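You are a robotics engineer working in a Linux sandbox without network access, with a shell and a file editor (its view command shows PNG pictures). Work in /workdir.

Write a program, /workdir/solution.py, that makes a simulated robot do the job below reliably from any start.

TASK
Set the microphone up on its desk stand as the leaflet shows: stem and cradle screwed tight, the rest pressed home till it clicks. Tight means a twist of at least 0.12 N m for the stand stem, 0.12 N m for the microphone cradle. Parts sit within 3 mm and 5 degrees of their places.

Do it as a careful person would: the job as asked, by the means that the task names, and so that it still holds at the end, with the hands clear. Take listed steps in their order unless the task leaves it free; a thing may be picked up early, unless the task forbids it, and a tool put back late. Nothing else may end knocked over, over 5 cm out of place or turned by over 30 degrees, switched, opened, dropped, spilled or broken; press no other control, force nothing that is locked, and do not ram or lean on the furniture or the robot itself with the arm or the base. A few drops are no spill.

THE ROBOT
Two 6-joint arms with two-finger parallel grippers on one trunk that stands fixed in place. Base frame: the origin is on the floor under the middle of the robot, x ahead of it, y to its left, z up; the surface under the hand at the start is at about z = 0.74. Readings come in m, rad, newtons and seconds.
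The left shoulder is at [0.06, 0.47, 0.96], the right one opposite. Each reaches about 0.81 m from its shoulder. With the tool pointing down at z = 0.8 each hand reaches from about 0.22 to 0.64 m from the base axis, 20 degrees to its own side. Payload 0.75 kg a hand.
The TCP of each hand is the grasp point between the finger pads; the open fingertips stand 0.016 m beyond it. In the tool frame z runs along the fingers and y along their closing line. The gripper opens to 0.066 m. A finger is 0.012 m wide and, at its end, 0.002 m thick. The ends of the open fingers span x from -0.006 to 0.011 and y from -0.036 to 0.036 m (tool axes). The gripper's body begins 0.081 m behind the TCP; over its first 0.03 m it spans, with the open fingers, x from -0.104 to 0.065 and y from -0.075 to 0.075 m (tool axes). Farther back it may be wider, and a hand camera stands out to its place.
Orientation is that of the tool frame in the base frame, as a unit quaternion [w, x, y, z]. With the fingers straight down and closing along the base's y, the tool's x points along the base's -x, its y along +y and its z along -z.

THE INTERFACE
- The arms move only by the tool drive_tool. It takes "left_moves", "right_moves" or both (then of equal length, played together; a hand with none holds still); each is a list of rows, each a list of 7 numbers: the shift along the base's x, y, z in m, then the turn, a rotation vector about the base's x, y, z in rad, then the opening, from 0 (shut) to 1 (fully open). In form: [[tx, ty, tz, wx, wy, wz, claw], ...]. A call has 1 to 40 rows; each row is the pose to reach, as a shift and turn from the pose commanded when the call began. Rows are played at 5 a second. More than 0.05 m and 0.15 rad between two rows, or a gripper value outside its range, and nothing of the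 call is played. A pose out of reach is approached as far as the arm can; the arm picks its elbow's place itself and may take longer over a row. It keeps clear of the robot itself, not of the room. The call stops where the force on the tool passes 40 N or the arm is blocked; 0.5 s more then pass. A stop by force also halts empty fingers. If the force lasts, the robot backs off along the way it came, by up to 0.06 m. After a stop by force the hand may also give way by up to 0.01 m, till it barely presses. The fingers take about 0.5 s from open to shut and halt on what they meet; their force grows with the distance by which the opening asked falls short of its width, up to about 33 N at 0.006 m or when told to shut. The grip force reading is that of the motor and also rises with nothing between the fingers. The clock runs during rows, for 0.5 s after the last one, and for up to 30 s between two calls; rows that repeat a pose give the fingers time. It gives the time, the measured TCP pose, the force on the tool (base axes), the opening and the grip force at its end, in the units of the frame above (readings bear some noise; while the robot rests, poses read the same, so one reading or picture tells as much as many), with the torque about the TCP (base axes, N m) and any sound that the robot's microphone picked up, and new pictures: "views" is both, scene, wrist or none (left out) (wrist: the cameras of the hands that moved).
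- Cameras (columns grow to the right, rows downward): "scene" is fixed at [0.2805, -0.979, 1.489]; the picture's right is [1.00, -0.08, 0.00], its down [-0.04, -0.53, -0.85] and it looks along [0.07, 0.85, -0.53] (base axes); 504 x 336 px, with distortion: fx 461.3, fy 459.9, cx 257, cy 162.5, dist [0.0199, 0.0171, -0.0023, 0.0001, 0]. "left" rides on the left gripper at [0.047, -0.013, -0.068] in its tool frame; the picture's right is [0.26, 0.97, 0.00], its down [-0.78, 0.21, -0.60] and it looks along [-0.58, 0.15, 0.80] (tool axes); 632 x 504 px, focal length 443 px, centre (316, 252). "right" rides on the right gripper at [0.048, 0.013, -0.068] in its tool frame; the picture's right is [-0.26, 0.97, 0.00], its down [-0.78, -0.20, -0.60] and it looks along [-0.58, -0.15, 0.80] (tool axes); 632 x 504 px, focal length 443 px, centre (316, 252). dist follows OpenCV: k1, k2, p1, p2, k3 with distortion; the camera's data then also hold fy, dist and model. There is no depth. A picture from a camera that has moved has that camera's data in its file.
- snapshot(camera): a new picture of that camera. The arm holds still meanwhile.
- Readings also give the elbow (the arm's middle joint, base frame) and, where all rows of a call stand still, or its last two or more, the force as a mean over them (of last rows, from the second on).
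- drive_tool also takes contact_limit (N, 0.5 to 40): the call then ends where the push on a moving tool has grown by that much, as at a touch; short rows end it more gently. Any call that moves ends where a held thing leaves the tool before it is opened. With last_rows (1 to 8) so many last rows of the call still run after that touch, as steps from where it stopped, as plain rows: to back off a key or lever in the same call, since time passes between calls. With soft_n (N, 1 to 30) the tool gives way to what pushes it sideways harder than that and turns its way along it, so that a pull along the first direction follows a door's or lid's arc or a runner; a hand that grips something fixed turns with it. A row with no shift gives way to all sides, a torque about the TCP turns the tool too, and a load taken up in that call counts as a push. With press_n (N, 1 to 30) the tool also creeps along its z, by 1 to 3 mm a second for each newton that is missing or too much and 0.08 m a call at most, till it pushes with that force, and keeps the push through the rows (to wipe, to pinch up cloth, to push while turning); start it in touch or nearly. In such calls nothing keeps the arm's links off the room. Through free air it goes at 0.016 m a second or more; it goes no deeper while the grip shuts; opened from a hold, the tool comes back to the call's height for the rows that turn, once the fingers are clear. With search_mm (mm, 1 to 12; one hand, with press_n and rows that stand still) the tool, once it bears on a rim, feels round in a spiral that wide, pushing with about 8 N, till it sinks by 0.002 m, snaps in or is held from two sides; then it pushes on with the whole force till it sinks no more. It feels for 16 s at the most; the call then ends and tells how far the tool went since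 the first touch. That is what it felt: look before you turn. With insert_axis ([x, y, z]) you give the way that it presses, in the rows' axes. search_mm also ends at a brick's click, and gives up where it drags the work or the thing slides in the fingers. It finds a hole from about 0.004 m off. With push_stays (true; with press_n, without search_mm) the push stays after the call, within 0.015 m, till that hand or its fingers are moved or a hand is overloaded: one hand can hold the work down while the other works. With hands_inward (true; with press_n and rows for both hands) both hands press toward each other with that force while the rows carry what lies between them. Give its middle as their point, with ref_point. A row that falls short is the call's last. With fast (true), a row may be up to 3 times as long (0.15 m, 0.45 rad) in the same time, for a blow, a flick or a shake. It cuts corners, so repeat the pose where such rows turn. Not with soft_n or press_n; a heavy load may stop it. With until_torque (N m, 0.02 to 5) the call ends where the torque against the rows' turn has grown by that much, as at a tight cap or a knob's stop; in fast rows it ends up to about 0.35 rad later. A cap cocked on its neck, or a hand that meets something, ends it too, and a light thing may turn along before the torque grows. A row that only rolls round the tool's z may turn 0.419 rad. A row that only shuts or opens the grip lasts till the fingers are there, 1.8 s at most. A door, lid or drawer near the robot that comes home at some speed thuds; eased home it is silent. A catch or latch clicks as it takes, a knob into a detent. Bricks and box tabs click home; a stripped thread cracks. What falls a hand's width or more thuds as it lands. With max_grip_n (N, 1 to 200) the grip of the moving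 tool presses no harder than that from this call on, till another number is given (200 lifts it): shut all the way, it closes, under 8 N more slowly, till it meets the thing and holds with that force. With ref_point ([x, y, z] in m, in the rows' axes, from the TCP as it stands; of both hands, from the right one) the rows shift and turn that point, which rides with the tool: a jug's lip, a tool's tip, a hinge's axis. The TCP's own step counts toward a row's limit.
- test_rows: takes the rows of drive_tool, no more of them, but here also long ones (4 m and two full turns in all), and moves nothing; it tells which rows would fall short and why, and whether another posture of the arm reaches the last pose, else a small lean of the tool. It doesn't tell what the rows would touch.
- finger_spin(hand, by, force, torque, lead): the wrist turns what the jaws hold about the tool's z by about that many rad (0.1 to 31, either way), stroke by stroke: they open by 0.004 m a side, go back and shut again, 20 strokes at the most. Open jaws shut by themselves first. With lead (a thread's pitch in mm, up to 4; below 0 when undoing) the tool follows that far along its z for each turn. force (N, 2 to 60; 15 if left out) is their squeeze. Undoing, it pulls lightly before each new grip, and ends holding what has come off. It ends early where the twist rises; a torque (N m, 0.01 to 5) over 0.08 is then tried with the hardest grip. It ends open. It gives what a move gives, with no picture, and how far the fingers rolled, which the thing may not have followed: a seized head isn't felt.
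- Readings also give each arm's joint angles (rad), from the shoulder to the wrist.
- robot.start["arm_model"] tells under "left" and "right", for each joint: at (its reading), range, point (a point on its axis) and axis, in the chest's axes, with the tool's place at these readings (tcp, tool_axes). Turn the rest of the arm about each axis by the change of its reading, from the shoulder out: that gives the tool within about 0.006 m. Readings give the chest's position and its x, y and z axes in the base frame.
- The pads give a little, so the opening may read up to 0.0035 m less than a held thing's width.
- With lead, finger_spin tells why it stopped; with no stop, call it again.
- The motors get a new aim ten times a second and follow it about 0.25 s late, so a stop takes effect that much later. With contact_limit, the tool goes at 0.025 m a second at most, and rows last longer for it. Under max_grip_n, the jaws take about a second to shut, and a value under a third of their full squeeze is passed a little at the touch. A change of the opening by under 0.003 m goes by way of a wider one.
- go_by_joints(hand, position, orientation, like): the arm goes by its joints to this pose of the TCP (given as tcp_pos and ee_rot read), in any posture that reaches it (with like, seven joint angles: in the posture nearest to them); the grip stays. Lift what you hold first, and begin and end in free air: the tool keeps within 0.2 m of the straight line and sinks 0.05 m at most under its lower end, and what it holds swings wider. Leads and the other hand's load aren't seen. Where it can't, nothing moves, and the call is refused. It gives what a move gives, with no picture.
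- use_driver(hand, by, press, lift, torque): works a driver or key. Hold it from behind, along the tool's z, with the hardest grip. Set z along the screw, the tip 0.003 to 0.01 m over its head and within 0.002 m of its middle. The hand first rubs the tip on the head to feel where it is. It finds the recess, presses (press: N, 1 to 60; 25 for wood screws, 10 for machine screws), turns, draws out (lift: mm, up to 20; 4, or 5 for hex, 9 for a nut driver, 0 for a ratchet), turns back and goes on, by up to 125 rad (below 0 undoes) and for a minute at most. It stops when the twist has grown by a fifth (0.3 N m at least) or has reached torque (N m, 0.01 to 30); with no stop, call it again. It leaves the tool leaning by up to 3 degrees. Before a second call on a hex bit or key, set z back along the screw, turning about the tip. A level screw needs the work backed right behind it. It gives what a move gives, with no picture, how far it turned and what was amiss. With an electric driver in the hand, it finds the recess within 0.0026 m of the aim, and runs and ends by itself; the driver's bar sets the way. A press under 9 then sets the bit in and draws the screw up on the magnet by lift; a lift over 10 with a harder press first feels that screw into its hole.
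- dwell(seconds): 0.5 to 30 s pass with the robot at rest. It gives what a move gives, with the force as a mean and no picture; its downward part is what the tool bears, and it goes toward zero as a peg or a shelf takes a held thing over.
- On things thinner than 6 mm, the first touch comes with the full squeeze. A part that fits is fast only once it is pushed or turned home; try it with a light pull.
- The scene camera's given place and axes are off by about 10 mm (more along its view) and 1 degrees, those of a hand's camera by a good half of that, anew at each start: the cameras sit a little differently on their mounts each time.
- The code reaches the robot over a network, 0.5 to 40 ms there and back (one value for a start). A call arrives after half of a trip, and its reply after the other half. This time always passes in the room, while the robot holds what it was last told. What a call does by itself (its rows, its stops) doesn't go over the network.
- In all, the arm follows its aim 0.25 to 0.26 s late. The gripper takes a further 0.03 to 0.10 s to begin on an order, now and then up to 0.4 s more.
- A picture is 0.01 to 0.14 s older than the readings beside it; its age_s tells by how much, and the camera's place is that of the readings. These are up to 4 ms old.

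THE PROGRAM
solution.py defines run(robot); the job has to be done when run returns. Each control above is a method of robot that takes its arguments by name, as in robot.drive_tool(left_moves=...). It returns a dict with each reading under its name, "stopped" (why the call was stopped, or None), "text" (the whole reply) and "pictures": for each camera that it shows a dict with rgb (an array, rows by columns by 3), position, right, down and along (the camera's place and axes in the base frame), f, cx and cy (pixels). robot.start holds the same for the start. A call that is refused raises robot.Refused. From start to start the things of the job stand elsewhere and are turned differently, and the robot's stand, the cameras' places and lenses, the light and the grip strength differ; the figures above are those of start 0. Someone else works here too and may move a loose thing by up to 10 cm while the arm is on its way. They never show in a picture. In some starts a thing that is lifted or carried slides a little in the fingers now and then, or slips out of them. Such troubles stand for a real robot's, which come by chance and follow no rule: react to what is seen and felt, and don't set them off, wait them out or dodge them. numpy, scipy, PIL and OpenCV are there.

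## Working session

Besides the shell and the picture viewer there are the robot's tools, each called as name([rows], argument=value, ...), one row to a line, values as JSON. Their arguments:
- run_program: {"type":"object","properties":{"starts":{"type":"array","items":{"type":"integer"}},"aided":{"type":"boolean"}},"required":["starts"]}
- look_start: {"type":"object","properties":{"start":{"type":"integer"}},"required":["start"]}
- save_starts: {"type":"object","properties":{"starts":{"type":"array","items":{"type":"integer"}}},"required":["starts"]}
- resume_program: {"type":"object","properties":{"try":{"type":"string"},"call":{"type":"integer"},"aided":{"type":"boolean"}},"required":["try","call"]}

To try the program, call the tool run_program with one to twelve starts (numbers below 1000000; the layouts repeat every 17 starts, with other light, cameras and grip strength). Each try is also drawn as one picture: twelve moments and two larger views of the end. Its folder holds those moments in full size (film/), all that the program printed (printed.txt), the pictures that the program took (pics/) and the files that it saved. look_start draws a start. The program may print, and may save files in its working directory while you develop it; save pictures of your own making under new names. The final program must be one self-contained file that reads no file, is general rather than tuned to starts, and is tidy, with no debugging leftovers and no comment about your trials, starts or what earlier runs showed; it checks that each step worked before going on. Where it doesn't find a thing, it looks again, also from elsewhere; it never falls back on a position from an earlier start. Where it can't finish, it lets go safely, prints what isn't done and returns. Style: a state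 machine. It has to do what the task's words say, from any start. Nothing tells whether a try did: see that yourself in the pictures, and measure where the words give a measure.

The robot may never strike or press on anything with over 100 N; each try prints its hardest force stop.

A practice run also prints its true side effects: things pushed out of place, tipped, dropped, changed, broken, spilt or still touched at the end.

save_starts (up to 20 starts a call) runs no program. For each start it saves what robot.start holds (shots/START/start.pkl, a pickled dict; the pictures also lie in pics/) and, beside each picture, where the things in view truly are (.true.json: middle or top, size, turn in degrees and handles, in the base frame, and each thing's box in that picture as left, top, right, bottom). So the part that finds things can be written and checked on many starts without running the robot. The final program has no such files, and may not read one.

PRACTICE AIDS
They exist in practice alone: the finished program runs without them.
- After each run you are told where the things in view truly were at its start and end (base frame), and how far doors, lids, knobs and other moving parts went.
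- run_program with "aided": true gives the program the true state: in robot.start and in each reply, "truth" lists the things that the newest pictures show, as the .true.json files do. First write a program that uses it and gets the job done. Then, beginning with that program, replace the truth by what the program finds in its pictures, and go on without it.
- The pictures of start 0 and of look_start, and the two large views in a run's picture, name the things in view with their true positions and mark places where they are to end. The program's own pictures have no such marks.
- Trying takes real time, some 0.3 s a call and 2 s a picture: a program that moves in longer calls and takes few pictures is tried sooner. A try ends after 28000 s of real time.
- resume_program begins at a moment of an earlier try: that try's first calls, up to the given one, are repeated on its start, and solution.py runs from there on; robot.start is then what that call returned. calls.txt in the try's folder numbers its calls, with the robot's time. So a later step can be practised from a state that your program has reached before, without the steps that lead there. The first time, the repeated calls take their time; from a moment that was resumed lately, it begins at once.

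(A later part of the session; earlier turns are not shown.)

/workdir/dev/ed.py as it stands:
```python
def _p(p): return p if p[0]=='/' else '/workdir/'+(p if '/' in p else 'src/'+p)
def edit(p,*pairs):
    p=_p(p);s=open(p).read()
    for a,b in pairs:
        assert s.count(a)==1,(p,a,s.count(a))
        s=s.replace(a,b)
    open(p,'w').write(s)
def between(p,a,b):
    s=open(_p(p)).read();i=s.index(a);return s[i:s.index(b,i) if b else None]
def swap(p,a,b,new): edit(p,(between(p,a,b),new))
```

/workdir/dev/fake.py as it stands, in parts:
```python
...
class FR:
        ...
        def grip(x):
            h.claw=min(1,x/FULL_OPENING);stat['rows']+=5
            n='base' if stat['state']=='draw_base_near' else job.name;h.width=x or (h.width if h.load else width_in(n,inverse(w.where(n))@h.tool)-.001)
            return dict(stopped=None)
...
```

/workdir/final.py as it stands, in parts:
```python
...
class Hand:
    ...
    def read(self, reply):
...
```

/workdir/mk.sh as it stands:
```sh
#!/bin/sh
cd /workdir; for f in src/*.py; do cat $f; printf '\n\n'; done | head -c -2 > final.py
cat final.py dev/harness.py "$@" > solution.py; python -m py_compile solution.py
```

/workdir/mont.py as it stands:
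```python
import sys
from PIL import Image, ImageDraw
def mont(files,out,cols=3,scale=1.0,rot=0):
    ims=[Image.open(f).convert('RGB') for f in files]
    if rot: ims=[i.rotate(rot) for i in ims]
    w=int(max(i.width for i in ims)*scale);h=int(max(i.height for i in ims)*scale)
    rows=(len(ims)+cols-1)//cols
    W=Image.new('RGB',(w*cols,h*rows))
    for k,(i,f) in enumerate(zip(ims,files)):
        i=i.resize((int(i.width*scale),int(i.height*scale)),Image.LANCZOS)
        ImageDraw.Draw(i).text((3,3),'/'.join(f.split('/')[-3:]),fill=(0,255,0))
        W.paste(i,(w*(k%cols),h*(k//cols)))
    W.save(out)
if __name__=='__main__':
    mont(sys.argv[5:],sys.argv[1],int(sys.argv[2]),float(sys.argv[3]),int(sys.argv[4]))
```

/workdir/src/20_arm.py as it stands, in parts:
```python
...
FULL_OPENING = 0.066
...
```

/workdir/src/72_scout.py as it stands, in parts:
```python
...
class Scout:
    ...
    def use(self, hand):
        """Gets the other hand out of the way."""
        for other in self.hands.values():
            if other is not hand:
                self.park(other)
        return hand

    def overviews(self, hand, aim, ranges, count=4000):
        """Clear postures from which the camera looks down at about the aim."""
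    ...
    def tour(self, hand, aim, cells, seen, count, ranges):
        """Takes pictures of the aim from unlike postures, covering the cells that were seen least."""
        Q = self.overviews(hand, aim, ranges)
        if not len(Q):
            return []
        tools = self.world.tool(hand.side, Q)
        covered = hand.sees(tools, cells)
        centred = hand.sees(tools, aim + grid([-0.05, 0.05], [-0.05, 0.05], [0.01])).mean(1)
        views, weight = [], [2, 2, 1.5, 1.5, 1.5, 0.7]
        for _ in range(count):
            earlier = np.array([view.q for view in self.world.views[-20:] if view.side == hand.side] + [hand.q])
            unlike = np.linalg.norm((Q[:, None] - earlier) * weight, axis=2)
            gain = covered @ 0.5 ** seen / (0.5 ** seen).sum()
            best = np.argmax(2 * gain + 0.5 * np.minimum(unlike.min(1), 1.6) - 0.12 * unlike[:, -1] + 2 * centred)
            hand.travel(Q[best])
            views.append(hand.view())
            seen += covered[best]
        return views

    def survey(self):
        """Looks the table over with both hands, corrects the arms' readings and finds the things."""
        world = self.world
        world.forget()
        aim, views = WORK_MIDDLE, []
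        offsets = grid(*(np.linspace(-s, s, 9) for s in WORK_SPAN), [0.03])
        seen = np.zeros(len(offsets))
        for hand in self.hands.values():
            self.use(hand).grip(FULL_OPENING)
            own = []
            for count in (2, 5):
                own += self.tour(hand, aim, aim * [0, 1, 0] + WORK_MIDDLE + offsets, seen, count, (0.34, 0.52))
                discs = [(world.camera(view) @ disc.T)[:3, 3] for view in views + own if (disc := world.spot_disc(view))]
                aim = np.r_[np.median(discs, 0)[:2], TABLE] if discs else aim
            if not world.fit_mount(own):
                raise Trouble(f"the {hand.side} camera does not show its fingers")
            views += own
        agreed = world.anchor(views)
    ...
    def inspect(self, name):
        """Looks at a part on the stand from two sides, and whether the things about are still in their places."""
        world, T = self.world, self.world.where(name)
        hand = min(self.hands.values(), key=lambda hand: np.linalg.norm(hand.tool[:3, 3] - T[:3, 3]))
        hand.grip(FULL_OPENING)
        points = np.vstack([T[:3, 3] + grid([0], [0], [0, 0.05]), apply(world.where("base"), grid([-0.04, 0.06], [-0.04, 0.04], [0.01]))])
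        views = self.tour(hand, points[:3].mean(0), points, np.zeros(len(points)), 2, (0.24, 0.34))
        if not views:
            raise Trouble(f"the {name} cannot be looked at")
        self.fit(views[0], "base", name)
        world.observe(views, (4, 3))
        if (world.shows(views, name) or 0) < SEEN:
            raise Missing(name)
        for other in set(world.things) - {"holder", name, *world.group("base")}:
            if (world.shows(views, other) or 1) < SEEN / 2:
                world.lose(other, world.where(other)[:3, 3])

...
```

View /tmp/a.jpg

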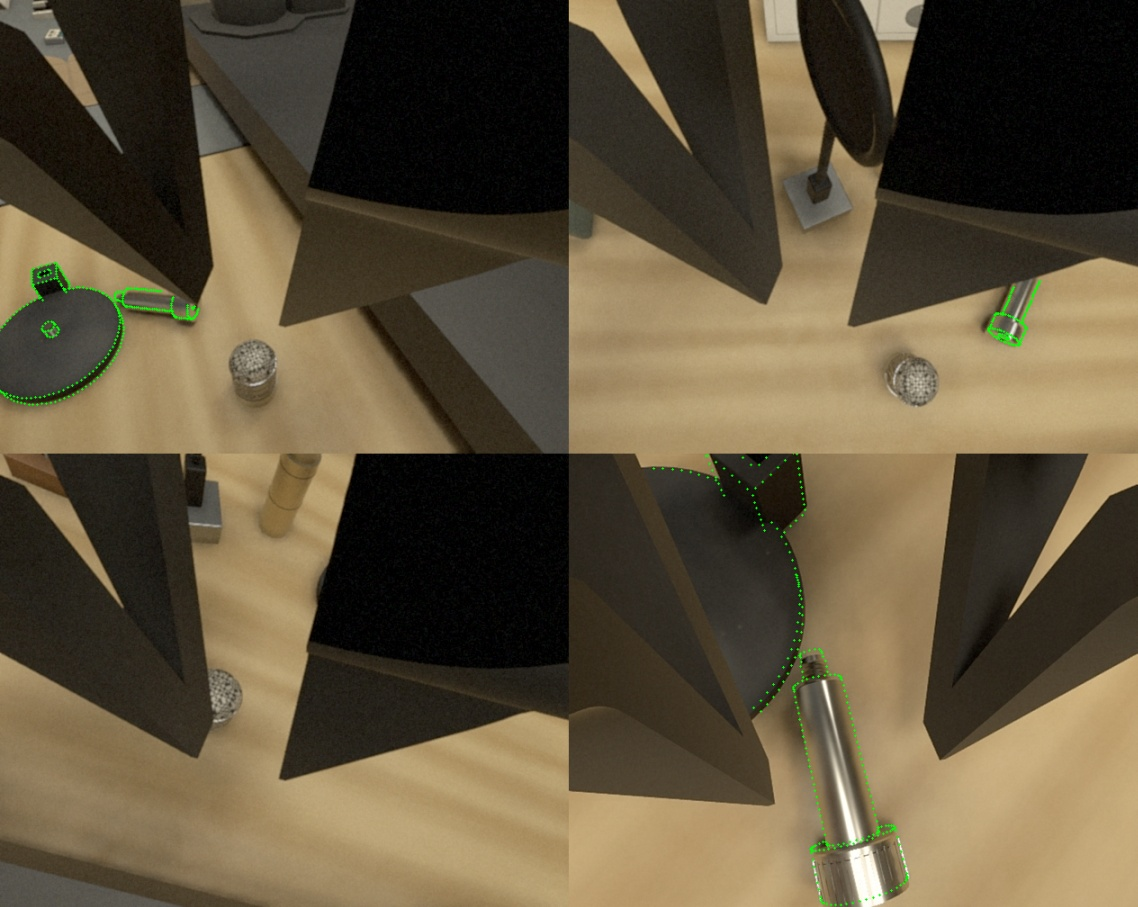

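```bash
cd /workdir; python - <<'E'
exec(open('/workdir/dev/ed.py').read())
edit('72_scout.py',
("""        Q = self.overviews(hand, aim, ranges)
        if not len(Q):""","""        if not hand.load and hand.claw < 1:
            hand.grip(FULL_OPENING)
        Q = self.overviews(hand, aim, ranges)
        if not len(Q):"""),
("            self.use(hand).grip(FULL_OPENING)\n","            self.use(hand)\n"),
("        hand.grip(FULL_OPENING)\n        points","        points"))
E
export OMP_NUM_THREADS=1 OPENBLAS_NUM_THREADS=1; ./mk.sh; (python dev/fake.py 'range(0,9)' '[0]' | cut -c1-200) & (python dev/fake.py 'range(9,17)' '[0]' | cut -c1-200); wait; cp -r src bak/src_g
```

```text
9 0 OK 524s cpu 7s free 3 at start_thread cradle ['run', 'g', 'start_thread'] stroke r 2.9; stroke r 1.4
10 0 OK 494s cpu 9s free 6 at press body ['g', 'press', 'lower'] stroke r 2.9
11 0 OK 491s cpu 7s free 6 at press body ['g', 'press', 'lower'] stroke r 2.9
12 0 OK 526s cpu 6s free 6 at press body ['g', 'press', 'lower'] stroke l 2.9; hand_over shield
13 0 OK 533s cpu 7s free 6 at press body ['g', 'press', 'lower'] stroke l 2.9; hand_over shield
14 0 OK 518s cpu 7s free 6 at press body ['g', 'press', 'lower'] stroke l 2.9; hand_over shield
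15 0 OK 544s cpu 8s free 6 at press body ['g', 'press', 'lower'] draw_base_near stem; stroke r 2.9; hand_over shield
16 0 OK 525s cpu 8s free 6 at press body ['g', 'press', 'lower'] draw_base_near stem; stroke r 2.7; hand_over shield
0 0 OK 507s cpu 8s free 6 at press body ['g', 'press', 'lower'] stroke l 2.9
1 0 OK 502s cpu 8s free 6 at press body ['g', 'press', 'lower'] stroke l 2.9; hand_over shield
2 0 OK 488s cpu 6s free 6 at press body ['g', 'press', 'lower'] stroke l 2.9; hand_over shield
3 0 OK 529s cpu 8s free 6 at press body ['g', 'press', 'lower'] draw_base_near stem; stroke r 2.9; stroke r 2.4; hand_over shield
4 0 OK 479s cpu 6s free 6 at press body ['g', 'press', 'lower'] stroke r 2.9
5 0 OK 491s cpu 5s free 6 at press body ['g', 'press', 'lower'] stroke r 2.9; stroke r 2.6
6 0 OK 538s cpu 8s free 6 at press body ['g', 'press', 'lower'] draw_base_near stem; stroke r 2.9; hand_over shield
7 0 OK 532s cpu 8s free 6 at press body ['g', 'press', 'lower'] draw_base_near stem; stroke r 2.9; hand_over shield
8 0 OK 515s cpu 7s free 6 at press body ['g', 'press', 'lower'] stroke l 2.9; hand_over shield
```

run_program(starts=[21,22,23,24,25,26,27,28])

```text
start 21: the program ran to its end; ended at 671 s after 423 calls; force stops 0; side effects: none; picture: runs/042_start21/film.png
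truly, at the start (base frame, m): stand stem middle [0.407, -0.258, 0.78], turned -138.0 degrees; microphone cradle middle [0.308, -0.127, 0.763], turned 148.0 degrees; microphone body middle [0.538, -0.262, 0.799], turned -134.0 degrees; mesh grille middle [0.396, -0.02, 0.766], turned 164.0 degrees; pop shield middle [0.504, 0.045, 0.869], turned -33.0 degrees; new valve middle [0.45, 0.17, 0.791], turned -90.0 degrees; thumb nut middle [0.456, 0.277, 0.892], turned -90.0 degrees; stand base middle [0.44, -0.128, 0.758], turned -90.0 degrees; shield holder middle [0.504, 0.045, 0.752], turned -33.0 degrees; valve holder middle [0.45, 0.17, 0.751], turned -90.0 degrees; cassette album middle [0.435, -0.485, 0.774], turned -22.0 degrees; preamp gain knob middle [0.413, 0.281, 0.764], turned to -140.0 degrees (shut -140.0, open 140.0); valve guard middle [0.456, 0.345, 0.859], turned -90.0 degrees; valve middle [0.456, 0.371, 0.828], turned -90.0 degrees; brown mailer left inner wall middle [0.265, -0.523, 0.741], turned to 0.0 degrees (shut 90.0, open 0.0)
truly, at the end (base frame, m): pop shield middle [0.437, -0.182, 0.882], turned -91.0 degrees; thumb nut middle [0.456, 0.413, 0.892], turned -90.0 degrees; valve guard middle [0.456, 0.345, 0.859], turned -90.0 degrees; thumb nut middle [0.456, 0.277, 0.892], turned -90.0 degrees; valve middle [0.456, 0.371, 0.828], turned -90.0 degrees; milky valve middle [0.456, 0.319, 0.828], turned -90.0 degrees; brown mailer left inner wall middle [0.265, -0.523, 0.741], turned to 0.0 degrees (shut 90.0, open 0.0); cassette album middle [0.435, -0.485, 0.774], turned -22.0 degrees; brown mailer left wall top middle [0.265, -0.563, 0.741], turned to 0.0 degrees (shut 90.0, open 0.0); brown mailer left outer wall middle [0.265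, -0.604, 0.741], turned to -0.0 degrees (shut 90.0, open 0.0); brown mailer left back ear middle [0.358, -0.62, 0.741], turned to 0.0 degrees (shut 90.0, open 0.0); valve preamp middle [0.48, 0.345, 0.817], turned -90.0 degrees; scrap tray middle [0.47, 0.525, 0.754], turned -88.0 degrees; brown mailer left lid wing middle [0.451, -0.625, 0.741], turned to 0.0 degrees (shut 90.0, open 0.0); brown mailer middle [0.265, -0.73, 0.741], turned -90.0 degrees
truly, parts that move: preamp gain knob turns from -140 (shut) to 140 (open) degrees: -140 at the start, -140 to -140 on the way, -140 at the end; brown mailer left inner wall turns from 90 (shut) to 0 (open) degrees: 0 at the start, 0 to 0 on the way, 0 at the end; brown mailer left lid wing turns from 90 (shut) to 0 (open) degrees: 0 at the start, 0 to 0 on the way, 0 at the end; brown mailer left back ear turns from 90 (shut) to 0 (open) degrees: 0 at the start, 0 to 0 on the way, 0 at the end; brown mailer lid turns from 90 (shut) to 0 (open) degrees: -0 at the start, -0 to -0 on the way, -0 at the end; brown mailer tuck flap turns from 90 (shut) to 0 (open) degrees: -0 at the start, -0 to -0 on the way, -0 at the end; brown mailer left wall top turns from 90 (shut) to 0 (open) degrees: 0 at the start, 0 to 0 on the way, 0 at the end; brown mailer left outer wall turns from 90 (shut) to 0 (open) degrees: -0 at the start, -0 to -0 on the way, -0 at the end
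The microphone is set up.
423 calls, cpu 32 ['done', 'done', 'done', 'done', 'done']

start 22: the program ran to its end; ended at 693 s after 382 calls; force stops 0; side effects: none; picture: runs/042_start22/film.png
truly, at the start (base frame, m): stand stem middle [0.496, -0.011, 0.78], turned -37.0 degrees; microphone cradle middle [0.575, -0.226, 0.763], turned 5.0 degrees; microphone body middle [0.328, -0.008, 0.799], turned -114.0 degrees; mesh grille middle [0.3, -0.227, 0.766], turned 59.0 degrees; pop shield middle [0.579, -0.045, 0.869], turned -56.0 degrees; thumb nut middle [0.456, 0.277, 0.892], turned -90.0 degrees; new valve middle [0.45, 0.17, 0.791], turned -90.0 degrees; cassette album middle [0.435, -0.485, 0.774], turned -22.0 degrees; valve holder middle [0.45, 0.17, 0.751], turned -90.0 degrees; valve guard middle [0.456, 0.345, 0.859], turned -90.0 degrees; milky valve middle [0.456, 0.319, 0.828], turned -90.0 degrees; stand base middle [0.44, -0.128, 0.758], turned -90.0 degrees; preamp gain knob middle [0.413, 0.281, 0.764], turned to -140.0 degrees (shut -140.0, open 140.0); shield holder middle [0.579, -0.045, 0.752], turned -56.0 degrees; valve middle [0.456, 0.371, 0.828], turned -90.0 degrees; valve preamp middle [0.48, 0.345, 0.817], turned -90.0 degrees
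truly, at the end (base frame, m): stand stem middle [0.438, -0.123, 0.801], turned -1.0 degrees; microphone cradle middle [0.438, -0.123, 0.854], turned 25.0 degrees; microphone body middle [0.438, -0.123, 0.91], turned -165.0 degrees; mesh grille middle [0.438, -0.123, 0.962], turned -17.0 degrees; pop shield middle [0.437, -0.183, 0.882], turned -92.0 degrees; thumb nut middle [0.456, 0.413, 0.892], turned -90.0 degrees; valve guard middle [0.456, 0.345, 0.859], turned -90.0 degrees; thumb nut middle [0.456, 0.277, 0.892], turned -90.0 degrees; milky valve middle [0.456, 0.319, 0.828], turned -90.0 degrees; brown mailer left inner wall middle [0.265, -0.523, 0.741], turned to 0.0 degrees (shut 90.0, open 0.0); cassette album middle [0.435, -0.485, 0.774], turned -22.0 degrees; brown mailer left wall top middle [0.265, -0.563, 0.741], turned to 0.0 degrees (shut 90.0, open 0.0); brown mailer left outer wall middle [0.265, -0.604, 0.741], turned to -0.0 degrees (shut 90.0, open 0.0); brown mailer left back ear middle [0.358, -0.62, 0.741], turned to 0.0 degrees (shut 90.0, open 0.0); scrap tray middle [0.47, 0.525, 0.754], turned -88.0 degrees; preamp gain knob middle [0.413, 0.281, 0.764], turned to -140.0 degrees (shut -140.0, open 140.0)
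truly, parts that move: preamp gain knob turns from -140 (shut) to 140 (open) degrees: -140 at the start, -140 to -140 on the way, -140 at the end; brown mailer left lid wing turns from 90 (shut) to 0 (open) degrees: 0 at the start, 0 to 0 on the way, 0 at the end; brown mailer lid turns from 90 (shut) to 0 (open) degrees: -0 at the start, -0 to -0 on the way, -0 at the end; brown mailer tuck flap turns from 90 (shut) to 0 (open) degrees: -0 at the start, -0 to -0 on the way, -0 at the end; brown mailer left inner wall turns from 90 (shut) to 0 (open) degrees: 0 at the start, 0 to 0 on the way, 0 at the end; brown mailer left wall top turns from 90 (shut) to 0 (open) degrees: 0 at the start, 0 to 0 on the way, 0 at the end; brown mailer left outer wall turns from 90 (shut) to 0 (open) degrees: -0 at the start, -0 to -0 on the way, -0 at the end; brown mailer left back ear turns from 90 (shut) to 0 (open) degrees: 0 at the start, 0 to 0 on the way, 0 at the end
The microphone is set up.
382 calls, cpu 31 ['done', 'done', 'done', 'done', 'done']

start 23: the program ran to its end; ended at 1075 s after 617 calls; force stops 0; side effects: none; picture: runs/042_start23/film.png
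truly, at the start (base frame, m): stand stem middle [0.535, 0.212, 0.78], turned -17.0 degrees; microphone cradle middle [0.588, -0.049, 0.763], turned 168.0 degrees; microphone body middle [0.625, -0.136, 0.799], turned 174.0 degrees; mesh grille middle [0.328, -0.178, 0.766], turned -19.0 degrees; pop shield middle [0.468, 0.143, 0.869], turned -70.0 degrees; stand base middle [0.44, -0.028, 0.758], turned -90.0 degrees; cassette album middle [0.435, -0.385, 0.774], turned -22.0 degrees; new valve middle [0.45, 0.27, 0.791], turned -90.0 degrees; thumb nut middle [0.456, 0.377, 0.892], turned -90.0 degrees; shield holder middle [0.468, 0.143, 0.752], turned -70.0 degrees; valve holder middle [0.45, 0.27, 0.751], turned -90.0 degrees; brown mailer left inner wall middle [0.265, -0.423, 0.741], turned to 0.0 degrees (shut 90.0, open 0.0); brown mailer left wall top middle [0.265, -0.463, 0.741], turned to 0.0 degrees (shut 90.0, open 0.0); valve guard middle [0.456, 0.445, 0.859], turned -90.0 degrees; milky valve middle [0.456, 0.419, 0.828], turned -90.0 degrees; preamp gain knob middle [0.413, 0.381, 0.764], turned to -140.0 degrees (shut -140.0, open 140.0)
truly, at the end (base frame, m): stand stem middle [0.431, -0.037, 0.801], turned 156.0 degrees; microphone cradle middle [0.431, -0.037, 0.854], turned 154.0 degrees; microphone body middle [0.431, -0.037, 0.91], turned -154.0 degrees; mesh grille middle [0.431, -0.037, 0.962], turned -104.0 degrees; pop shield middle [0.422, -0.097, 0.882], turned 82.0 degrees; thumb nut middle [0.456, 0.377, 0.892], turned -90.0 degrees; valve guard middle [0.456, 0.445, 0.859], turned -90.0 degrees; milky valve middle [0.456, 0.419, 0.828], turned -90.0 degrees; brown mailer left wall top middle [0.265, -0.463, 0.741], turned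 to 0.0 degrees (shut 90.0, open 0.0); brown mailer left outer wall middle [0.265, -0.504, 0.741], turned to -0.0 degrees (shut 90.0, open 0.0); brown mailer left inner wall middle [0.265, -0.423, 0.741], turned to 0.0 degrees (shut 90.0, open 0.0); brown mailer left back ear middle [0.358, -0.52, 0.741], turned to 0.0 degrees (shut 90.0, open 0.0); cassette album middle [0.435, -0.385, 0.774], turned -22.0 degrees; brown mailer left front ear middle [0.172, -0.52, 0.741], turned to -0.0 degrees (shut 90.0, open 0.0); valve preamp middle [0.48, 0.445, 0.817], turned -90.0 degrees; brown mailer middle [0.265, -0.63, 0.741], turned -90.0 degrees
truly, parts that move: brown mailer left inner wall turns from 90 (shut) to 0 (open) degrees: 0 at the start, 0 to 0 on the way, 0 at the end; brown mailer left wall top turns from 90 (shut) to 0 (open) degrees: 0 at the start, 0 to 0 on the way, 0 at the end; preamp gain knob turns from -140 (shut) to 140 (open) degrees: -140 at the start, -140 to -140 on the way, -140 at the end; brown mailer left lid wing turns from 90 (shut) to 0 (open) degrees: 0 at the start, 0 to 0 on the way, 0 at the end; brown mailer lid turns from 90 (shut) to 0 (open) degrees: -0 at the start, -0 to -0 on the way, -0 at the end; brown mailer tuck flap turns from 90 (shut) to 0 (open) degrees: -0 at the start, -0 to -0 on the way, -0 at the end; brown mailer back wall turns from 90 (shut) to 0 (open) degrees: -0 at the start, -0 to -0 on the way, -0 at the end; brown mailer left outer wall turns from 90 (shut) to 0 (open) degrees: -0 at the start, -0 to -0 on the way, -0 at the end
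Trouble: the stem is not where it was
Trouble: the stem has slipped out
Trouble: the grille is not where it was
Trouble: the shield was not handed over: the fingers did not close on the shield
Trouble: the shield was not handed over: the fingers did not close on the shield
Trouble: the shield is not where it was
The microphone is set up.
617 calls, cpu 100 ['done', 'done', 'done', 'done', 'done']

start 24: the program ran to its end; ended at 752 s after 461 calls; force stops 0; side effects: none; picture: runs/042_start24/film.png
truly, at the start (base frame, m): stand stem middle [0.496, -0.196, 0.78], turned 165.0 degrees; microphone cradle middle [0.523, 0.114, 0.763], turned 15.0 degrees; microphone body middle [0.335, 0.076, 0.799], turned -157.0 degrees; mesh grille middle [0.315, -0.097, 0.766], turned -105.0 degrees; pop shield middle [0.414, 0.107, 0.869], turned -31.0 degrees; new valve middle [0.45, 0.27, 0.791], turned -90.0 degrees; shield holder middle [0.414, 0.107, 0.752], turned -31.0 degrees; valve holder middle [0.45, 0.27, 0.751], turned -90.0 degrees; stand base middle [0.44, -0.028, 0.758], turned -90.0 degrees; valve guard middle [0.456, 0.445, 0.859], turned -90.0 degrees; milky valve middle [0.456, 0.419, 0.828], turned -90.0 degrees; preamp gain knob middle [0.413, 0.381, 0.764], turned to -140.0 degrees (shut -140.0, open 140.0); valve middle [0.456, 0.471, 0.828], turned -90.0 degrees; valve preamp middle [0.48, 0.445, 0.817], turned -90.0 degrees; cassette album middle [0.435, -0.385, 0.774], turned -22.0 degrees
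truly, at the end (base frame, m): stand stem middle [0.431, -0.033, 0.801], turned -176.0 degrees; microphone cradle middle [0.431, -0.033, 0.854], turned 36.0 degrees; microphone body middle [0.431, -0.033, 0.91], turned -151.0 degrees; mesh grille middle [0.431, -0.033, 0.962], turned -77.0 degrees; pop shield middle [0.432, -0.093, 0.882], turned -87.0 degrees; thumb nut middle [0.456, 0.513, 0.892], turned -90.0 degrees; thumb nut middle [0.456, 0.377, 0.892], turned -90.0 degrees; valve guard middle [0.456, 0.445, 0.859], turned -90.0 degrees; valve middle [0.456, 0.471, 0.828], turned -90.0 degrees; milky valve middle [0.456, 0.419, 0.828], turned -90.0 degrees; brown mailer left outer wall middle [0.265, -0.504, 0.741], turned to -0.0 degrees (shut 90.0, open 0.0); brown mailer left back ear middle [0.358, -0.52, 0.741], turned to 0.0 degrees (shut 90.0, open 0.0); preamp gain knob middle [0.413, 0.381, 0.764], turned to -140.0 degrees (shut -140.0, open 140.0); cassette album middle [0.435, -0.385, 0.774], turned -22.0 degrees; brown mailer middle [0.265, -0.63, 0.741], turned -90.0 degrees; valve preamp middle [0.48, 0.445, 0.817], turned -90.0 degrees
truly, parts that move: preamp gain knob turns from -140 (shut) to 140 (open) degrees: -140 at the start, -140 to -140 on the way, -140 at the end; brown mailer left lid wing turns from 90 (shut) to 0 (open) degrees: 0 at the start, 0 to 0 on the way, 0 at the end; brown mailer left inner wall turns from 90 (shut) to 0 (open) degrees: 0 at the start, 0 to 0 on the way, 0 at the end; brown mailer left wall top turns from 90 (shut) to 0 (open) degrees: 0 at the start, 0 to 0 on the way, 0 at the end; brown mailer left outer wall turns from 90 (shut) to 0 (open) degrees: -0 at the start, -0 to -0 on the way, -0 at the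 end; brown mailer left back ear turns from 90 (shut) to 0 (open) degrees: 0 at the start, 0 to 0 on the way, 0 at the end; brown mailer left front ear turns from 90 (shut) to 0 (open) degrees: -0 at the start, -0 to -0 on the way, -0 at the end; brown mailer back wall turns from 90 (shut) to 0 (open) degrees: -0 at the start, -0 to -0 on the way, -0 at the end
Trouble: the cradle is not where it was
The microphone is set up.
461 calls, cpu 44 ['done', 'done', 'done', 'done', 'done']

start 25: the program ran to its end; ended at 768 s after 453 calls; force stops 0; side effects: none; picture: runs/042_start25/film.png
truly, at the start (base frame, m): stand stem middle [0.443, -0.104, 0.78], turned 54.0 degrees; microphone cradle middle [0.339, 0.019, 0.763], turned 153.0 degrees; microphone body middle [0.423, 0.128, 0.799], turned -54.0 degrees; mesh grille middle [0.543, 0.016, 0.766], turned 132.0 degrees; pop shield middle [0.574, 0.101, 0.869], turned -39.0 degrees; thumb nut middle [0.456, 0.427, 0.892], turned -90.0 degrees; new valve middle [0.45, 0.32, 0.791], turned -90.0 degrees; stand base middle [0.44, 0.022, 0.758], turned -90.0 degrees; valve holder middle [0.45, 0.32, 0.751], turned -90.0 degrees; valve guard middle [0.456, 0.495, 0.859], turned -90.0 degrees; milky valve middle [0.456, 0.469, 0.828], turned -90.0 degrees; cassette album middle [0.435, -0.335, 0.774], turned -22.0 degrees; preamp gain knob middle [0.413, 0.431, 0.764], turned to -140.0 degrees (shut -140.0, open 140.0); shield holder middle [0.574, 0.101, 0.752], turned -39.0 degrees; brown mailer left inner wall middle [0.265, -0.373, 0.741], turned to 0.0 degrees (shut 90.0, open 0.0)
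truly, at the end (base frame, m): stand stem middle [0.437, 0.034, 0.801], turned 67.0 degrees; pop shield middle [0.436, -0.026, 0.882], turned -90.0 degrees; thumb nut middle [0.456, 0.427, 0.892], turned -90.0 degrees; thumb nut middle [0.456, 0.563, 0.892], turned -90.0 degrees; valve guard middle [0.456, 0.495, 0.859], turned -90.0 degrees; milky valve middle [0.456, 0.469, 0.828], turned -90.0 degrees; valve middle [0.456, 0.521, 0.828], turned -90.0 degrees; brown mailer left outer wall middle [0.265, -0.454, 0.741], turned to -0.0 degrees (shut 90.0, open 0.0); brown mailer left back ear middle [0.358, -0.47, 0.741], turned to 0.0 degrees (shut 90.0, open 0.0); preamp gain knob middle [0.413, 0.431, 0.764], turned to -140.0 degrees (shut -140.0, open 140.0); brown mailer left inner wall middle [0.265, -0.373, 0.741], turned to 0.0 degrees (shut 90.0, open 0.0); brown mailer middle [0.265, -0.58, 0.741], turned -90.0 degrees; cassette album middle [0.435, -0.335, 0.774], turned -22.0 degrees; brown mailer back wall middle [0.359, -0.58, 0.741], turned to -0.0 degrees (shut 90.0, open 0.0); new valve middle [0.45, 0.32, 0.791], turned -90.0 degrees; valve preamp middle [0.48, 0.495, 0.817], turned -90.0 degrees
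truly, parts that move: preamp gain knob turns from -140 (shut) to 140 (open) degrees: -140 at the start, -140 to -140 on the way, -140 at the end; brown mailer left inner wall turns from 90 (shut) to 0 (open) degrees: 0 at the start, 0 to 0 on the way, 0 at the end; brown mailer left lid wing turns from 90 (shut) to 0 (open) degrees: 0 at the start, 0 to 0 on the way, 0 at the end; brown mailer left back ear turns from 90 (shut) to 0 (open) degrees: 0 at the start, 0 to 0 on the way, 0 at the end; brown mailer lid turns from 90 (shut) to 0 (open) degrees: -0 at the start, -0 to -0 on the way, -0 at the end; brown mailer tuck flap turns from 90 (shut) to 0 (open) degrees: -0 at the start, -0 to -0 on the way, -0 at the end; brown mailer back wall turns from 90 (shut) to 0 (open) degrees: -0 at the start, -0 to -0 on the way, -0 at the end; brown mailer left outer wall turns from 90 (shut) to 0 (open) degrees: -0 at the start, -0 to -0 on the way, -0 at the end
Trouble: the shield is not in its place
The microphone is set up.
453 calls, cpu 34 ['done', 'done', 'done', 'done', 'done']

start 26: the program ran to its end; ended at 766 s after 490 calls; force stops 0; side effects: none; picture: runs/042_start26/film.png
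truly, at the start (base frame, m): stand stem middle [0.37, 0.029, 0.78], turned -51.0 degrees; microphone cradle middle [0.335, -0.163, 0.763], turned 38.0 degrees; microphone body middle [0.589, -0.225, 0.799], turned -130.0 degrees; mesh grille middle [0.636, -0.145, 0.766], turned -166.0 degrees; pop shield middle [0.524, -0.005, 0.869], turned -27.0 degrees; thumb nut middle [0.506, 0.277, 0.892], turned -90.0 degrees; new valve middle [0.5, 0.17, 0.791], turned -90.0 degrees; valve holder middle [0.5, 0.17, 0.751], turned -90.0 degrees; shield holder middle [0.524, -0.005, 0.752], turned -27.0 degrees; valve guard middle [0.506, 0.345, 0.859], turned -90.0 degrees; milky valve middle [0.506, 0.319, 0.828], turned -90.0 degrees; preamp gain knob middle [0.463, 0.281, 0.764], turned to -140.0 degrees (shut -140.0, open 140.0); stand base middle [0.49, -0.128, 0.758], turned -90.0 degrees; valve middle [0.506, 0.371, 0.828], turned -90.0 degrees; thumb nut middle [0.506, 0.413, 0.892], turned -90.0 degrees; valve preamp middle [0.53, 0.345, 0.817], turned -90.0 degrees
truly, at the end (base frame, m): stand stem middle [0.489, -0.12, 0.801], turned -70.0 degrees; microphone cradle middle [0.489, -0.12, 0.854], turned 29.0 degrees; microphone body middle [0.489, -0.12, 0.91], turned -140.0 degrees; mesh grille middle [0.489, -0.12, 0.962], turned -166.0 degrees; pop shield middle [0.489, -0.18, 0.882], turned -86.0 degrees; brown mailer left inner wall middle [0.315, -0.523, 0.741], turned to 0.0 degrees (shut 90.0, open 0.0); brown mailer left wall top middle [0.315, -0.563, 0.741], turned to 0.0 degrees (shut 90.0, open 0.0); brown mailer left outer wall middle [0.315, -0.604, 0.741], turned to -0.0 degrees (shut 90.0, open 0.0); cassette album middle [0.485, -0.485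, 0.774], turned -22.0 degrees; brown mailer left back ear middle [0.408, -0.62, 0.741], turned to 0.0 degrees (shut 90.0, open 0.0); valve preamp middle [0.53, 0.345, 0.817], turned -90.0 degrees
truly, parts that move: preamp gain knob turns from -140 (shut) to 140 (open) degrees: -140 at the start, -140 to -140 on the way, -140 at the end; brown mailer left inner wall turns from 90 (shut) to 0 (open) degrees: 0 at the start, 0 to 0 on the way, 0 at the end; brown mailer left lid wing turns from 90 (shut) to 0 (open) degrees: 0 at the start, 0 to 0 on the way, 0 at the end; brown mailer left back ear turns from 90 (shut) to 0 (open) degrees: 0 at the start, 0 to 0 on the way, 0 at the end; brown mailer left wall top turns from 90 (shut) to 0 (open) degrees: 0 at the start, 0 to 0 on the way, 0 at the end; brown mailer left outer wall turns from 90 (shut) to 0 (open) degrees: -0 at the start, -0 to -0 on the way, -0 at the end; brown mailer left front ear turns from 90 (shut) to 0 (open) degrees: -0 at the start, -0 to -0 on the way, -0 at the end
The microphone is set up.
490 calls, cpu 35 ['done', 'done', 'done', 'done', 'done']

start 27: the program ran to its end; ended at 1486 s after 861 calls; force stops 2, the hardest at 40 N; side effects: none; picture: runs/042_start27/film.png
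truly, at the start (base frame, m): stand stem middle [0.576, 0.062, 0.78], turned -5.0 degrees; microphone cradle middle [0.562, -0.182, 0.763], turned -75.0 degrees; microphone body middle [0.379, -0.181, 0.799], turned 117.0 degrees; mesh grille middle [0.305, -0.075, 0.766], turned -112.0 degrees; pop shield middle [0.425, 0.097, 0.869], turned -60.0 degrees; thumb nut middle [0.456, 0.327, 0.892], turned -90.0 degrees; new valve middle [0.45, 0.22, 0.791], turned -90.0 degrees; shield holder middle [0.425, 0.097, 0.752], turned -60.0 degrees; valve holder middle [0.45, 0.22, 0.751], turned -90.0 degrees; valve guard middle [0.456, 0.395, 0.859], turned -90.0 degrees; milky valve middle [0.456, 0.369, 0.828], turned -90.0 degrees; preamp gain knob middle [0.413, 0.331, 0.764], turned to -140.0 degrees (shut -140.0, open 140.0); stand base middle [0.44, -0.078, 0.758], turned -90.0 degrees; cassette album middle [0.435, -0.435, 0.774], turned -22.0 degrees; valve middle [0.456, 0.421, 0.828], turned -90.0 degrees; valve preamp middle [0.48, 0.395, 0.817], turned -90.0 degrees
truly, at the end (base frame, m): stand stem middle [0.435, -0.071, 0.801], turned 25.0 degrees; microphone cradle middle [0.435, -0.071, 0.854], turned -72.0 degrees; pop shield middle [0.497, -0.142, 0.746], turned -165.0 degrees; thumb nut middle [0.456, 0.463, 0.892], turned -90.0 degrees; valve guard middle [0.456, 0.395, 0.859], turned -90.0 degrees; brown mailer left inner wall middle [0.265, -0.473, 0.741], turned to 0.0 degrees (shut 90.0, open 0.0); brown mailer left wall top middle [0.265, -0.513, 0.741], turned to 0.0 degrees (shut 90.0, open 0.0); cassette album middle [0.435, -0.435, 0.774], turned -22.0 degrees; brown mailer left outer wall middle [0.265, -0.554, 0.741], turned to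 -0.0 degrees (shut 90.0, open 0.0); brown mailer left back ear middle [0.358, -0.57, 0.741], turned to 0.0 degrees (shut 90.0, open 0.0); brown mailer middle [0.265, -0.68, 0.741], turned -90.0 degrees; brown mailer left lid wing middle [0.451, -0.575, 0.741], turned to 0.0 degrees (shut 90.0, open 0.0); scrap tray middle [0.47, 0.575, 0.754], turned -88.0 degrees; brown mailer back wall middle [0.359, -0.68, 0.741], turned to -0.0 degrees (shut 90.0, open 0.0)
truly, parts that move: preamp gain knob turns from -140 (shut) to 140 (open) degrees: -140 at the start, -140 to -140 on the way, -140 at the end; brown mailer left inner wall turns from 90 (shut) to 0 (open) degrees: 0 at the start, 0 to 0 on the way, 0 at the end; brown mailer left lid wing turns from 90 (shut) to 0 (open) degrees: 0 at the start, 0 to 0 on the way, 0 at the end; brown mailer left back ear turns from 90 (shut) to 0 (open) degrees: 0 at the start, 0 to 0 on the way, 0 at the end; brown mailer left wall top turns from 90 (shut) to 0 (open) degrees: 0 at the start, 0 to 0 on the way, 0 at the end; brown mailer left outer wall turns from 90 (shut) to 0 (open) degrees: -0 at the start, -0 to -0 on the way, -0 at the end; brown mailer lid turns from 90 (shut) to 0 (open) degrees: -0 at the start, -0 to -0 on the way, -0 at the end; brown mailer back wall turns from 90 (shut) to 0 (open) degrees: -0 at the start, -0 to -0 on the way, -0 at the end
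Trouble: the fingers did not close on the stem
Trouble: the fingers did not close on the stem
Trouble: the stem is not in its place
Trouble: the shield does not go on
Trouble: the shield did not click
Trouble: the shield is not where it was
Trouble: no hand can take up the shield
Trouble: no hand can take up the shield
Trouble: no hand can take up the shield
Trouble: no hand can take up the shield
Trouble: no hand can take up the shield
Trouble: no hand can take up the shield
Trouble: no hand can take up the shield
Trouble: no hand can take up the shield
Trouble: no hand can take up the shield
Trouble: no hand can take up the shield
Not done: the shield is not put on.
861 calls, cpu 138 ['done', 'done', 'done', 'done', 'not put on']

start 28: the program ran to its end; ended at 778 s after 431 calls; force stops 0; side effects: none; picture: runs/042_start28/film.png
truly, at the start (base frame, m): stand stem middle [0.336, -0.197, 0.78], turned 71.0 degrees; microphone cradle middle [0.588, -0.213, 0.763], turned -63.0 degrees; microphone body middle [0.443, -0.204, 0.799], turned -64.0 degrees; mesh grille middle [0.575, 0.024, 0.766], turned -119.0 degrees; pop shield middle [0.447, 0.076, 0.869], turned -7.0 degrees; new valve middle [0.45, 0.22, 0.791], turned -90.0 degrees; thumb nut middle [0.456, 0.327, 0.892], turned -90.0 degrees; shield holder middle [0.447, 0.076, 0.752], turned -7.0 degrees; valve holder middle [0.45, 0.22, 0.751], turned -90.0 degrees; stand base middle [0.44, -0.078, 0.758], turned -90.0 degrees; valve guard middle [0.456, 0.395, 0.859], turned -90.0 degrees; milky valve middle [0.456, 0.369, 0.828], turned -90.0 degrees; preamp gain knob middle [0.413, 0.331, 0.764], turned to -140.0 degrees (shut -140.0, open 140.0); valve middle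 [0.456, 0.421, 0.828], turned -90.0 degrees; thumb nut middle [0.456, 0.463, 0.892], turned -90.0 degrees; valve preamp middle [0.48, 0.395, 0.817], turned -90.0 degrees
truly, at the end (base frame, m): stand stem middle [0.44, -0.069, 0.801], turned 70.0 degrees; microphone cradle middle [0.44, -0.069, 0.854], turned -59.0 degrees; microphone body middle [0.334, 0.141, 0.755], turned -9.0 degrees; mesh grille middle [0.575, 0.024, 0.766], turned -119.0 degrees; pop shield middle [0.447, 0.076, 0.869], turned -7.0 degrees; thumb nut middle [0.456, 0.463, 0.892], turned -90.0 degrees; valve guard middle [0.456, 0.395, 0.859], turned -90.0 degrees; thumb nut middle [0.456, 0.327, 0.892], turned -90.0 degrees; brown mailer left inner wall middle [0.265, -0.473, 0.741], turned to 0.0 degrees (shut 90.0, open 0.0); brown mailer left wall top middle [0.265, -0.513, 0.741], turned to 0.0 degrees (shut 90.0, open 0.0); cassette album middle [0.435, -0.435, 0.774], turned -22.0 degrees; brown mailer left outer wall middle [0.265, -0.554, 0.741], turned to -0.0 degrees (shut 90.0, open 0.0); brown mailer left front ear middle [0.172, -0.57, 0.741], turned to -0.0 degrees (shut 90.0, open 0.0); brown mailer left back ear middle [0.358, -0.57, 0.741], turned to 0.0 degrees (shut 90.0, open 0.0); valve preamp middle [0.48, 0.395, 0.817], turned -90.0 degrees; brown mailer middle [0.265, -0.68, 0.741], turned -90.0 degrees
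truly, parts that move: preamp gain knob turns from -140 (shut) to 140 (open) degrees: -140 at the start, -140 to -140 on the way, -140 at the end; brown mailer left lid wing turns from 90 (shut) to 0 (open) degrees: 0 at the start, 0 to 0 on the way, 0 at the end; brown mailer left back ear turns from 90 (shut) to 0 (open) degrees: 0 at the start, 0 to 0 on the way, 0 at the end; brown mailer left inner wall turns from 90 (shut) to 0 (open) degrees: 0 at the start, 0 to 0 on the way, 0 at the end; brown mailer left wall top turns from 90 (shut) to 0 (open) degrees: 0 at the start, 0 to 0 on the way, 0 at the end; brown mailer left outer wall turns from 90 (shut) to 0 (open) degrees: -0 at the start, -0 to -0 on the way, -0 at the end; brown mailer left front ear turns from 90 (shut) to 0 (open) degrees: -0 at the start, -0 to -0 on the way, -0 at the end
Trouble: the body is not where it was
Trouble: the base is not where it was
Trouble: the body is not where it was
Trouble: the body is not where it was
Trouble: the body is not where it was
Trouble: the body is not where it was
Trouble: the body is not where it was
Trouble: the body is not where it was
Trouble: the body is not where it was
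Trouble: the body is not where it was
Trouble: the base is not where it was
Trouble: the body is not where it was
Trouble: the body is not where it was
Trouble: the body is not where it was
Not done: the body is not put on; the grille is not put on; the shield is not put on.
431 calls, cpu 52 ['done', 'done', 'not put on', 'not put on', 'not put on']
```

```bash
cd /workdir; sed -n '/pick body/,$p' runs/042_start28/log.txt | cut -c1-170 | head -70
```

```text
== 287 t526 pick body right
  v56 c290 r body q0.55/211 d[ 0.4 -0.4  0.5][0. 0. 0.]
  v57 c293 r body q0.44/174 d[-0.2  0.  -0.2][0.1 0.  0. ]
     grip w0.0290
  v58 c296 r body q0.29/138 d[-1.7 -1.7  4.1][-0.5  1.9  0. ]
== 296 t538 enter body right
  v59 c298 r base q0.50/151 d[ 0.6 -0.4  0.2][0. 0. 0.]
  v60 c300 r body None base None off[-22.  -21.8  47. ] l2.2
  TROUBLE the body is not where it was
== 300 t548 recover body right
     grip w0.0264
== 304 t554 enter body right
  v61 c307 r base None
  TROUBLE the base is not where it was
== 307 t559 recover body right
     grip w0.0231
== 311 t564 find body right
  shows base 3 0.57 [ 0.444 -0.07   0.74 ] 0.0
== 318 t579 enter body right
  v65 c321 r base q0.48/195 d[-0.1 -0.3  0.4][0.1 0.  0. ]
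  v66 c323 r body None base None off[ 7.4  6.  37.7] l0.9
  TROUBLE the body is not where it was
== 323 t594 recover body right
     grip w0.0229
== 327 t600 enter body right
  v67 c330 r base q0.35/188 d[ 0.1 -0.4 -0.2][0. 0. 0.]
  v68 c332 r body None base None off[-2.4 -4.4 40.3] l0.3
  TROUBLE the body is not where it was
== 332 t607 recover body right
     grip w0.0229
== 336 t613 enter body right
  v69 c339 r base q0.41/207 d[-0.2  0.   0.1][0. 0. 0.]
  v70 c341 r body None base None off[ 0.4 -3.  41.4] l0.4
  TROUBLE the body is not where it was
== 341 t621 recover body right
     grip w0.0229
== 345 t626 enter body right
  v71 c348 r base q0.51/194 d[0.3 0.5 0.1][0. 0. 0.]
  v72 c350 r body None base None off[ 0.3 -1.1 41. ] l0.2
  TROUBLE the body is not where it was
== 350 t634 recover body right
     grip w0.0229
== 354 t640 enter body right
  v73 c357 r base q0.36/153 d[-0.2 -0.1 -0.3][0. 0. 0.]
  v74 c359 r body None base None off[-0.2 -1.6 41.7] l0.2
  TROUBLE the body is not where it was
== 359 t646 recover body right
     grip w0.0229
== 363 t652 enter body right
  v75 c366 r base q0.48/184 d[ 0.  -0.5  0.1][0. 0. 0.]
  v76 c368 r body None base None off[ 2.  -1.4 41.6] l0.4
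  TROUBLE the body is not where it was
== 368 t660 recover body right
     grip w0.0229
== 372 t666 enter body right
  v77 c375 r base q0.46/253 d[-0.   0.2 -0. ][0. 0. 0.]
  v78 c377 r body None base None off[ 0.4 -1.4 43.4] l0.2
  TROUBLE the body is not where it was
== 377 t673 recover body right
     grip w0.0229
== 381 t679 enter body right
  v79 c384 r base q0.54/161 d[0.4 0.3 0.1][0. 0. 0.]
  v80 c386 r body None base None off[ 0.4 -1.4 41.3] l0.4
  TROUBLE the body is not where it was
== 386 t687 recover body right
     grip w0.0229
== 390 t693 enter body right
  v81 c393 r base None
  TROUBLE the base is not where it was
== 393 t696 recover body right
```

```bash
cd /workdir; sed -n '/pick shield/,$p' runs/042_start27/log.txt | cut -c1-190 | head -90
```

```text
== 536 t848 pick shield right
  v88 c540 r shield q0.51/150 d[-1.   1.9  1. ][ 0.1  0.1 -0.6]
  v89 c543 r shield q0.46/74 d[-0.9  1.3 -0. ][-0.2  0.1  2.8]
     grip w0.0054
  v90 c547 r shield q0.51/63 d[-0.5  0.5 -0.5][-0.3  0.   1. ]
== 547 t864 enter shield right
  v91 c550 r base q0.44/198 d[-0.2  0.4  0.6][0.  0.  0.1]
  v92 c552 r shield q0.49/63 d[ 0.1 -0.1 -0. ][0.  0.  0.1] base q0.36/57 d[ 0.4 -0.4  0.1][-0.1  0.   0. ] off[ 1.  -0.1 29.4] l0.2
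  v93 c555 r shield q0.50/63 d[0.  0.1 0. ][0. 0. 0.] base q0.36/71 d[ 0.4 -0.1 -0.2][ 0.  -0.1  0. ] off[ 0.   0.2 17.1] l0.0
     follow F0.2 Fz 6.5 off[-0.7  1.4 15.1]
     follow F0.2 Fz 6.9 off[-1.   1.7 14.9]
     follow F2.2 Fz 11.9 off[-1.   1.8 14.9]
  v94 c559 r shield q0.48/63 d[-0.1 -0.   0. ][-0.1  0.1  0.1] base q0.44/58 d[ 0.2  0.2 -0. ][0.1 0.  0. ] off[-1.   1.6 14.9] l0.6
  v95 c563 r shield q0.50/63 d[ 0.2  0.  -0. ][ 0.1 -0.2  0.1] base q0.38/74 d[-0.  -0.3 -0.1][0.1 0.  0. ] off[-0.7  0.2 19.1] l0.2
     follow F0.2 Fz 3.6 off[-0.7  0.2 15.5]
     follow F0.2 Fz 7.0 off[-1.4  0.8 15.1]
     follow F2.2 Fz 8.8 off[-1.1  1.1 15. ]
  v96 c568 r shield q0.39/67 d[1.4 2.1 0.4][ 0.1 -1.3  5.3] base q0.33/58 d[-0.2  0.3  0.1][-0.1 -0.1  0. ] off[ 2.  -1.3 13.3] l3.9
  v97 c578 r shield q0.40/65 d[-1.1  0.5  0.7][-0.4  0.6 -1.6] base None off[ 5.6 -0.6 14.4] l1.2
  v98 c587 r shield q0.39/65 d[-0.1  0.1  0. ][-0.1  0.   0.3] base None off[ 3.1 -0.7 14.6] l0.6
  v99 c596 r shield q0.37/64 d[-0.3  0.3 -0.1][-0.1  0.1  1.7] base None off[ 3.4  0.3 14.8] l0.8
     follow F0.2 Fz 14.4 off[ 0.9  5.  13.8]
     follow F0.2 Fz 16.9 off[ 0.9  5.4 13.5]
     follow F2.2 Fz 17.8 off[ 1.   5.9 13.5]
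  v100 c601 r shield q0.36/73 d[-1.6 -7.5  2.1][1.7 0.4 2.6] base None off[ 8.6  8.3 13.9] l2.1
  v101 c611 r shield q0.39/72 d[-0.5  0.1 -0.1][-0.1  0.3 -0.2] base q0.49/50 d[ 0.2 -0.7 -0. ][0. 0. 0.] off[ 2.4 -1.9 13.6] l1.1
  v102 c620 r shield q0.39/72 d[0.1 0.  0. ][ 0.  -0.1  0. ] base q0.45/50 d[ 0.3 -0.1  0. ][0. 0. 0.] off[ 1.6 -2.3 13.5] l0.7
  v103 c629 r shield q0.35/73 d[0.2 0.1 0. ][-0.1 -0.1  0.2] base q0.42/52 d[-0.2 -0.  -0.1][0. 0. 0.] off[ 0.  -2.7 14.3] l0.6
     follow F0.2 Fz 16.3 off[-2.   1.  13.9]
     follow F2.2 Fz 19.5 off[-2.1  1.5 13.6]
  v104 c633 r shield q0.34/47 d[-2.3 -0.3  0.1][ 0.3 -1.   0.3] base q0.43/48 d[ 0.1  0.  -0.1][0. 0. 0.] off[ 5.4 -4.4 12.6] l1.5
  TROUBLE the shield does not go on
== 634 t1001 recover shield right
     grip w0.0056
== 638 t1006 enter shield right
  v105 c641 r base q0.31/198 d[-1.9  1.6  0.2][ 0.2  0.2 -0.1]
  v106 c643 r shield q0.31/42 d[-0.4  4.  -4.3][-0.3 -0.2 -0.6] base q0.35/74 d[ 1.4 -1.  -0.1][-0.1 -0.1  0. ] off[ 1.1 -6.1 21.8] l0.2
  v107 c647 r shield q0.36/49 d[-0.  -2.4 -8. ][0.  0.1 0.3] base q0.42/55 d[ 0.6 -0.7 -0.1][-0.1 -0.1  0. ] off[-0.8  2.9  9. ] l0.2
  v108 c651 r shield q0.41/45 d[ 0.4  3.3 -2.9][-0.1 -0.3  3.6] base q0.31/56 d[-0.4  0.9  0. ][0. 0. 0.] off[ 0.5 -4.6 14.2] l0.5
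  v109 c654 r shield q0.39/46 d[-0.2 -2.8 -7.6][-0.4  0.1  0.1] base q0.35/44 d[-0.6  1.7  0.2][-0.1 -0.1  0. ] off[1.1 0.5 9.4] l0.4
     follow F0.2 Fz 2.3 off[ 0.6 -0.8  5. ]
  v110 c656 r shield q0.39/43 d[ 0.1  0.2 -0.3][-0.2  0.   0.1] base q0.36/51 d[-4.7  3.9 -0.8][0.1 0.2 0. ] off[ 5.2 -4.8  5.8] l0.1
== 656 t1026 press shield right
     follow F0.2 Fz 3.1 off[ 0.7 -0.8  0.5]
     follow F0.2 Fz 2.8 off[ 1.2 -1.1 -4.9]
     follow F0.2 Fz 2.7 off[  1.3  -1.8 -10.2]
     follow F0.2 Fz 3.3 off[  0.7  -1.4 -14.8]
     follow F0.2 Fz 3.4 off[  0.   -1.1 -18.8]
     follow F0.2 Fz 3.0 off[ -0.3  -0.3 -22.8]
  TROUBLE the shield did not click
== 666 t1039 recover shield right
== 670 t1045 pick shield right
  v111 c674 r shield None
  TROUBLE the shield is not where it was
== 674 t1052 recover shield right
== 678 t1058 find shield right
  shows base 3 0.51 [ 0.44  -0.071  0.74 ] 0.0
  shows shield 3 0.22 [ 0.485 -0.041  0.752] 1.0
  shows shield 3 0.75 [ 0.376 -0.177  0.749] 91.0
  shows shield 3 0.33 [ 0.577 -0.333  0.746] 90.0
  shows shield 3 0.41 [0.427 0.02  0.746] 91.0
  shows shield 3 0.75 [ 0.377 -0.177  0.749] 91.0
  shows shield 3 0.75 [ 0.377 -0.177  0.749] 91.0
  shows shield 3 0.37 [0.483 0.062 0.745] 90.0
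  shows shield 3 0.27 [0.433 0.092 0.742] 0.0
  shows shield 3 0.73 [ 0.376 -0.177  0.749] 91.0
  shows shield 3 0.74 [ 0.376 -0.177  0.749] 91.0
  shows shield 3 0.73 [ 0.376 -0.177  0.749] 91.0
  shows shield 3 0.73 [ 0.376 -0.177  0.749] 91.0
  shows shield 3 0.27 [ 0.431 -0.272  0.748] 91.0
  shows shield 3 0.33 [ 0.602 -0.118  0.74 ] 90.0
== 698 t1102 pick shield right
  TROUBLE no hand can take up the shield
== 698 t1102 recover shield right
== 702 t1111 find shield right
  shows shield 3 0.29 [0.433 0.095 0.744] 0.0
  shows shield 3 0.71 [ 0.376 -0.176  0.749] 91.0
  shows shield 3 0.71 [ 0.376 -0.176  0.748] 91.0
  shows shield 3 0.24 [ 0.358 -0.318  0.749] 94.0
  shows shield 3 0.71 [ 0.376 -0.176  0.749] 91.0
  shows shield 3 0.42 [ 0.409 -0.001  0.748] 91.0
  shows shield 3 0.7 [ 0.376 -0.177  0.749] 91.0
  shows shield 3 0.7 [ 0.376 -0.177  0.749] 91.0
  shows shield 3 0.7 [ 0.376 -0.177  0.749] 91.0
  shows shield 3 0.7 [ 0.376 -0.177  0.749] 91.0
  shows shield 3 0.7 [ 0.376 -0.177  0.749] 91.0
  shows shield 3 0.29 [ 0.434 -0.274  0.747] 91.0
== 715 t1140 pick shield right
  TROUBLE no hand can take up the shield
== 715 t1140 recover shield right
```

```bash
cd /workdir; r=runs/042_start28/ov; python mont.py /tmp/a.jpg 3 0.6 0 $r/057.jpg $r/058.jpg $r/059.jpg $r/060.jpg $r/061.jpg $r/066.jpg; r=runs/042_start27/ov; python mont.py /tmp/b.jpg 3 0.7 0 $r/091.jpg $r/092.jpg $r/093.jpg $r/094.jpg $r/096.jpg $r/097.jpg
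```

```text
(no output)
```

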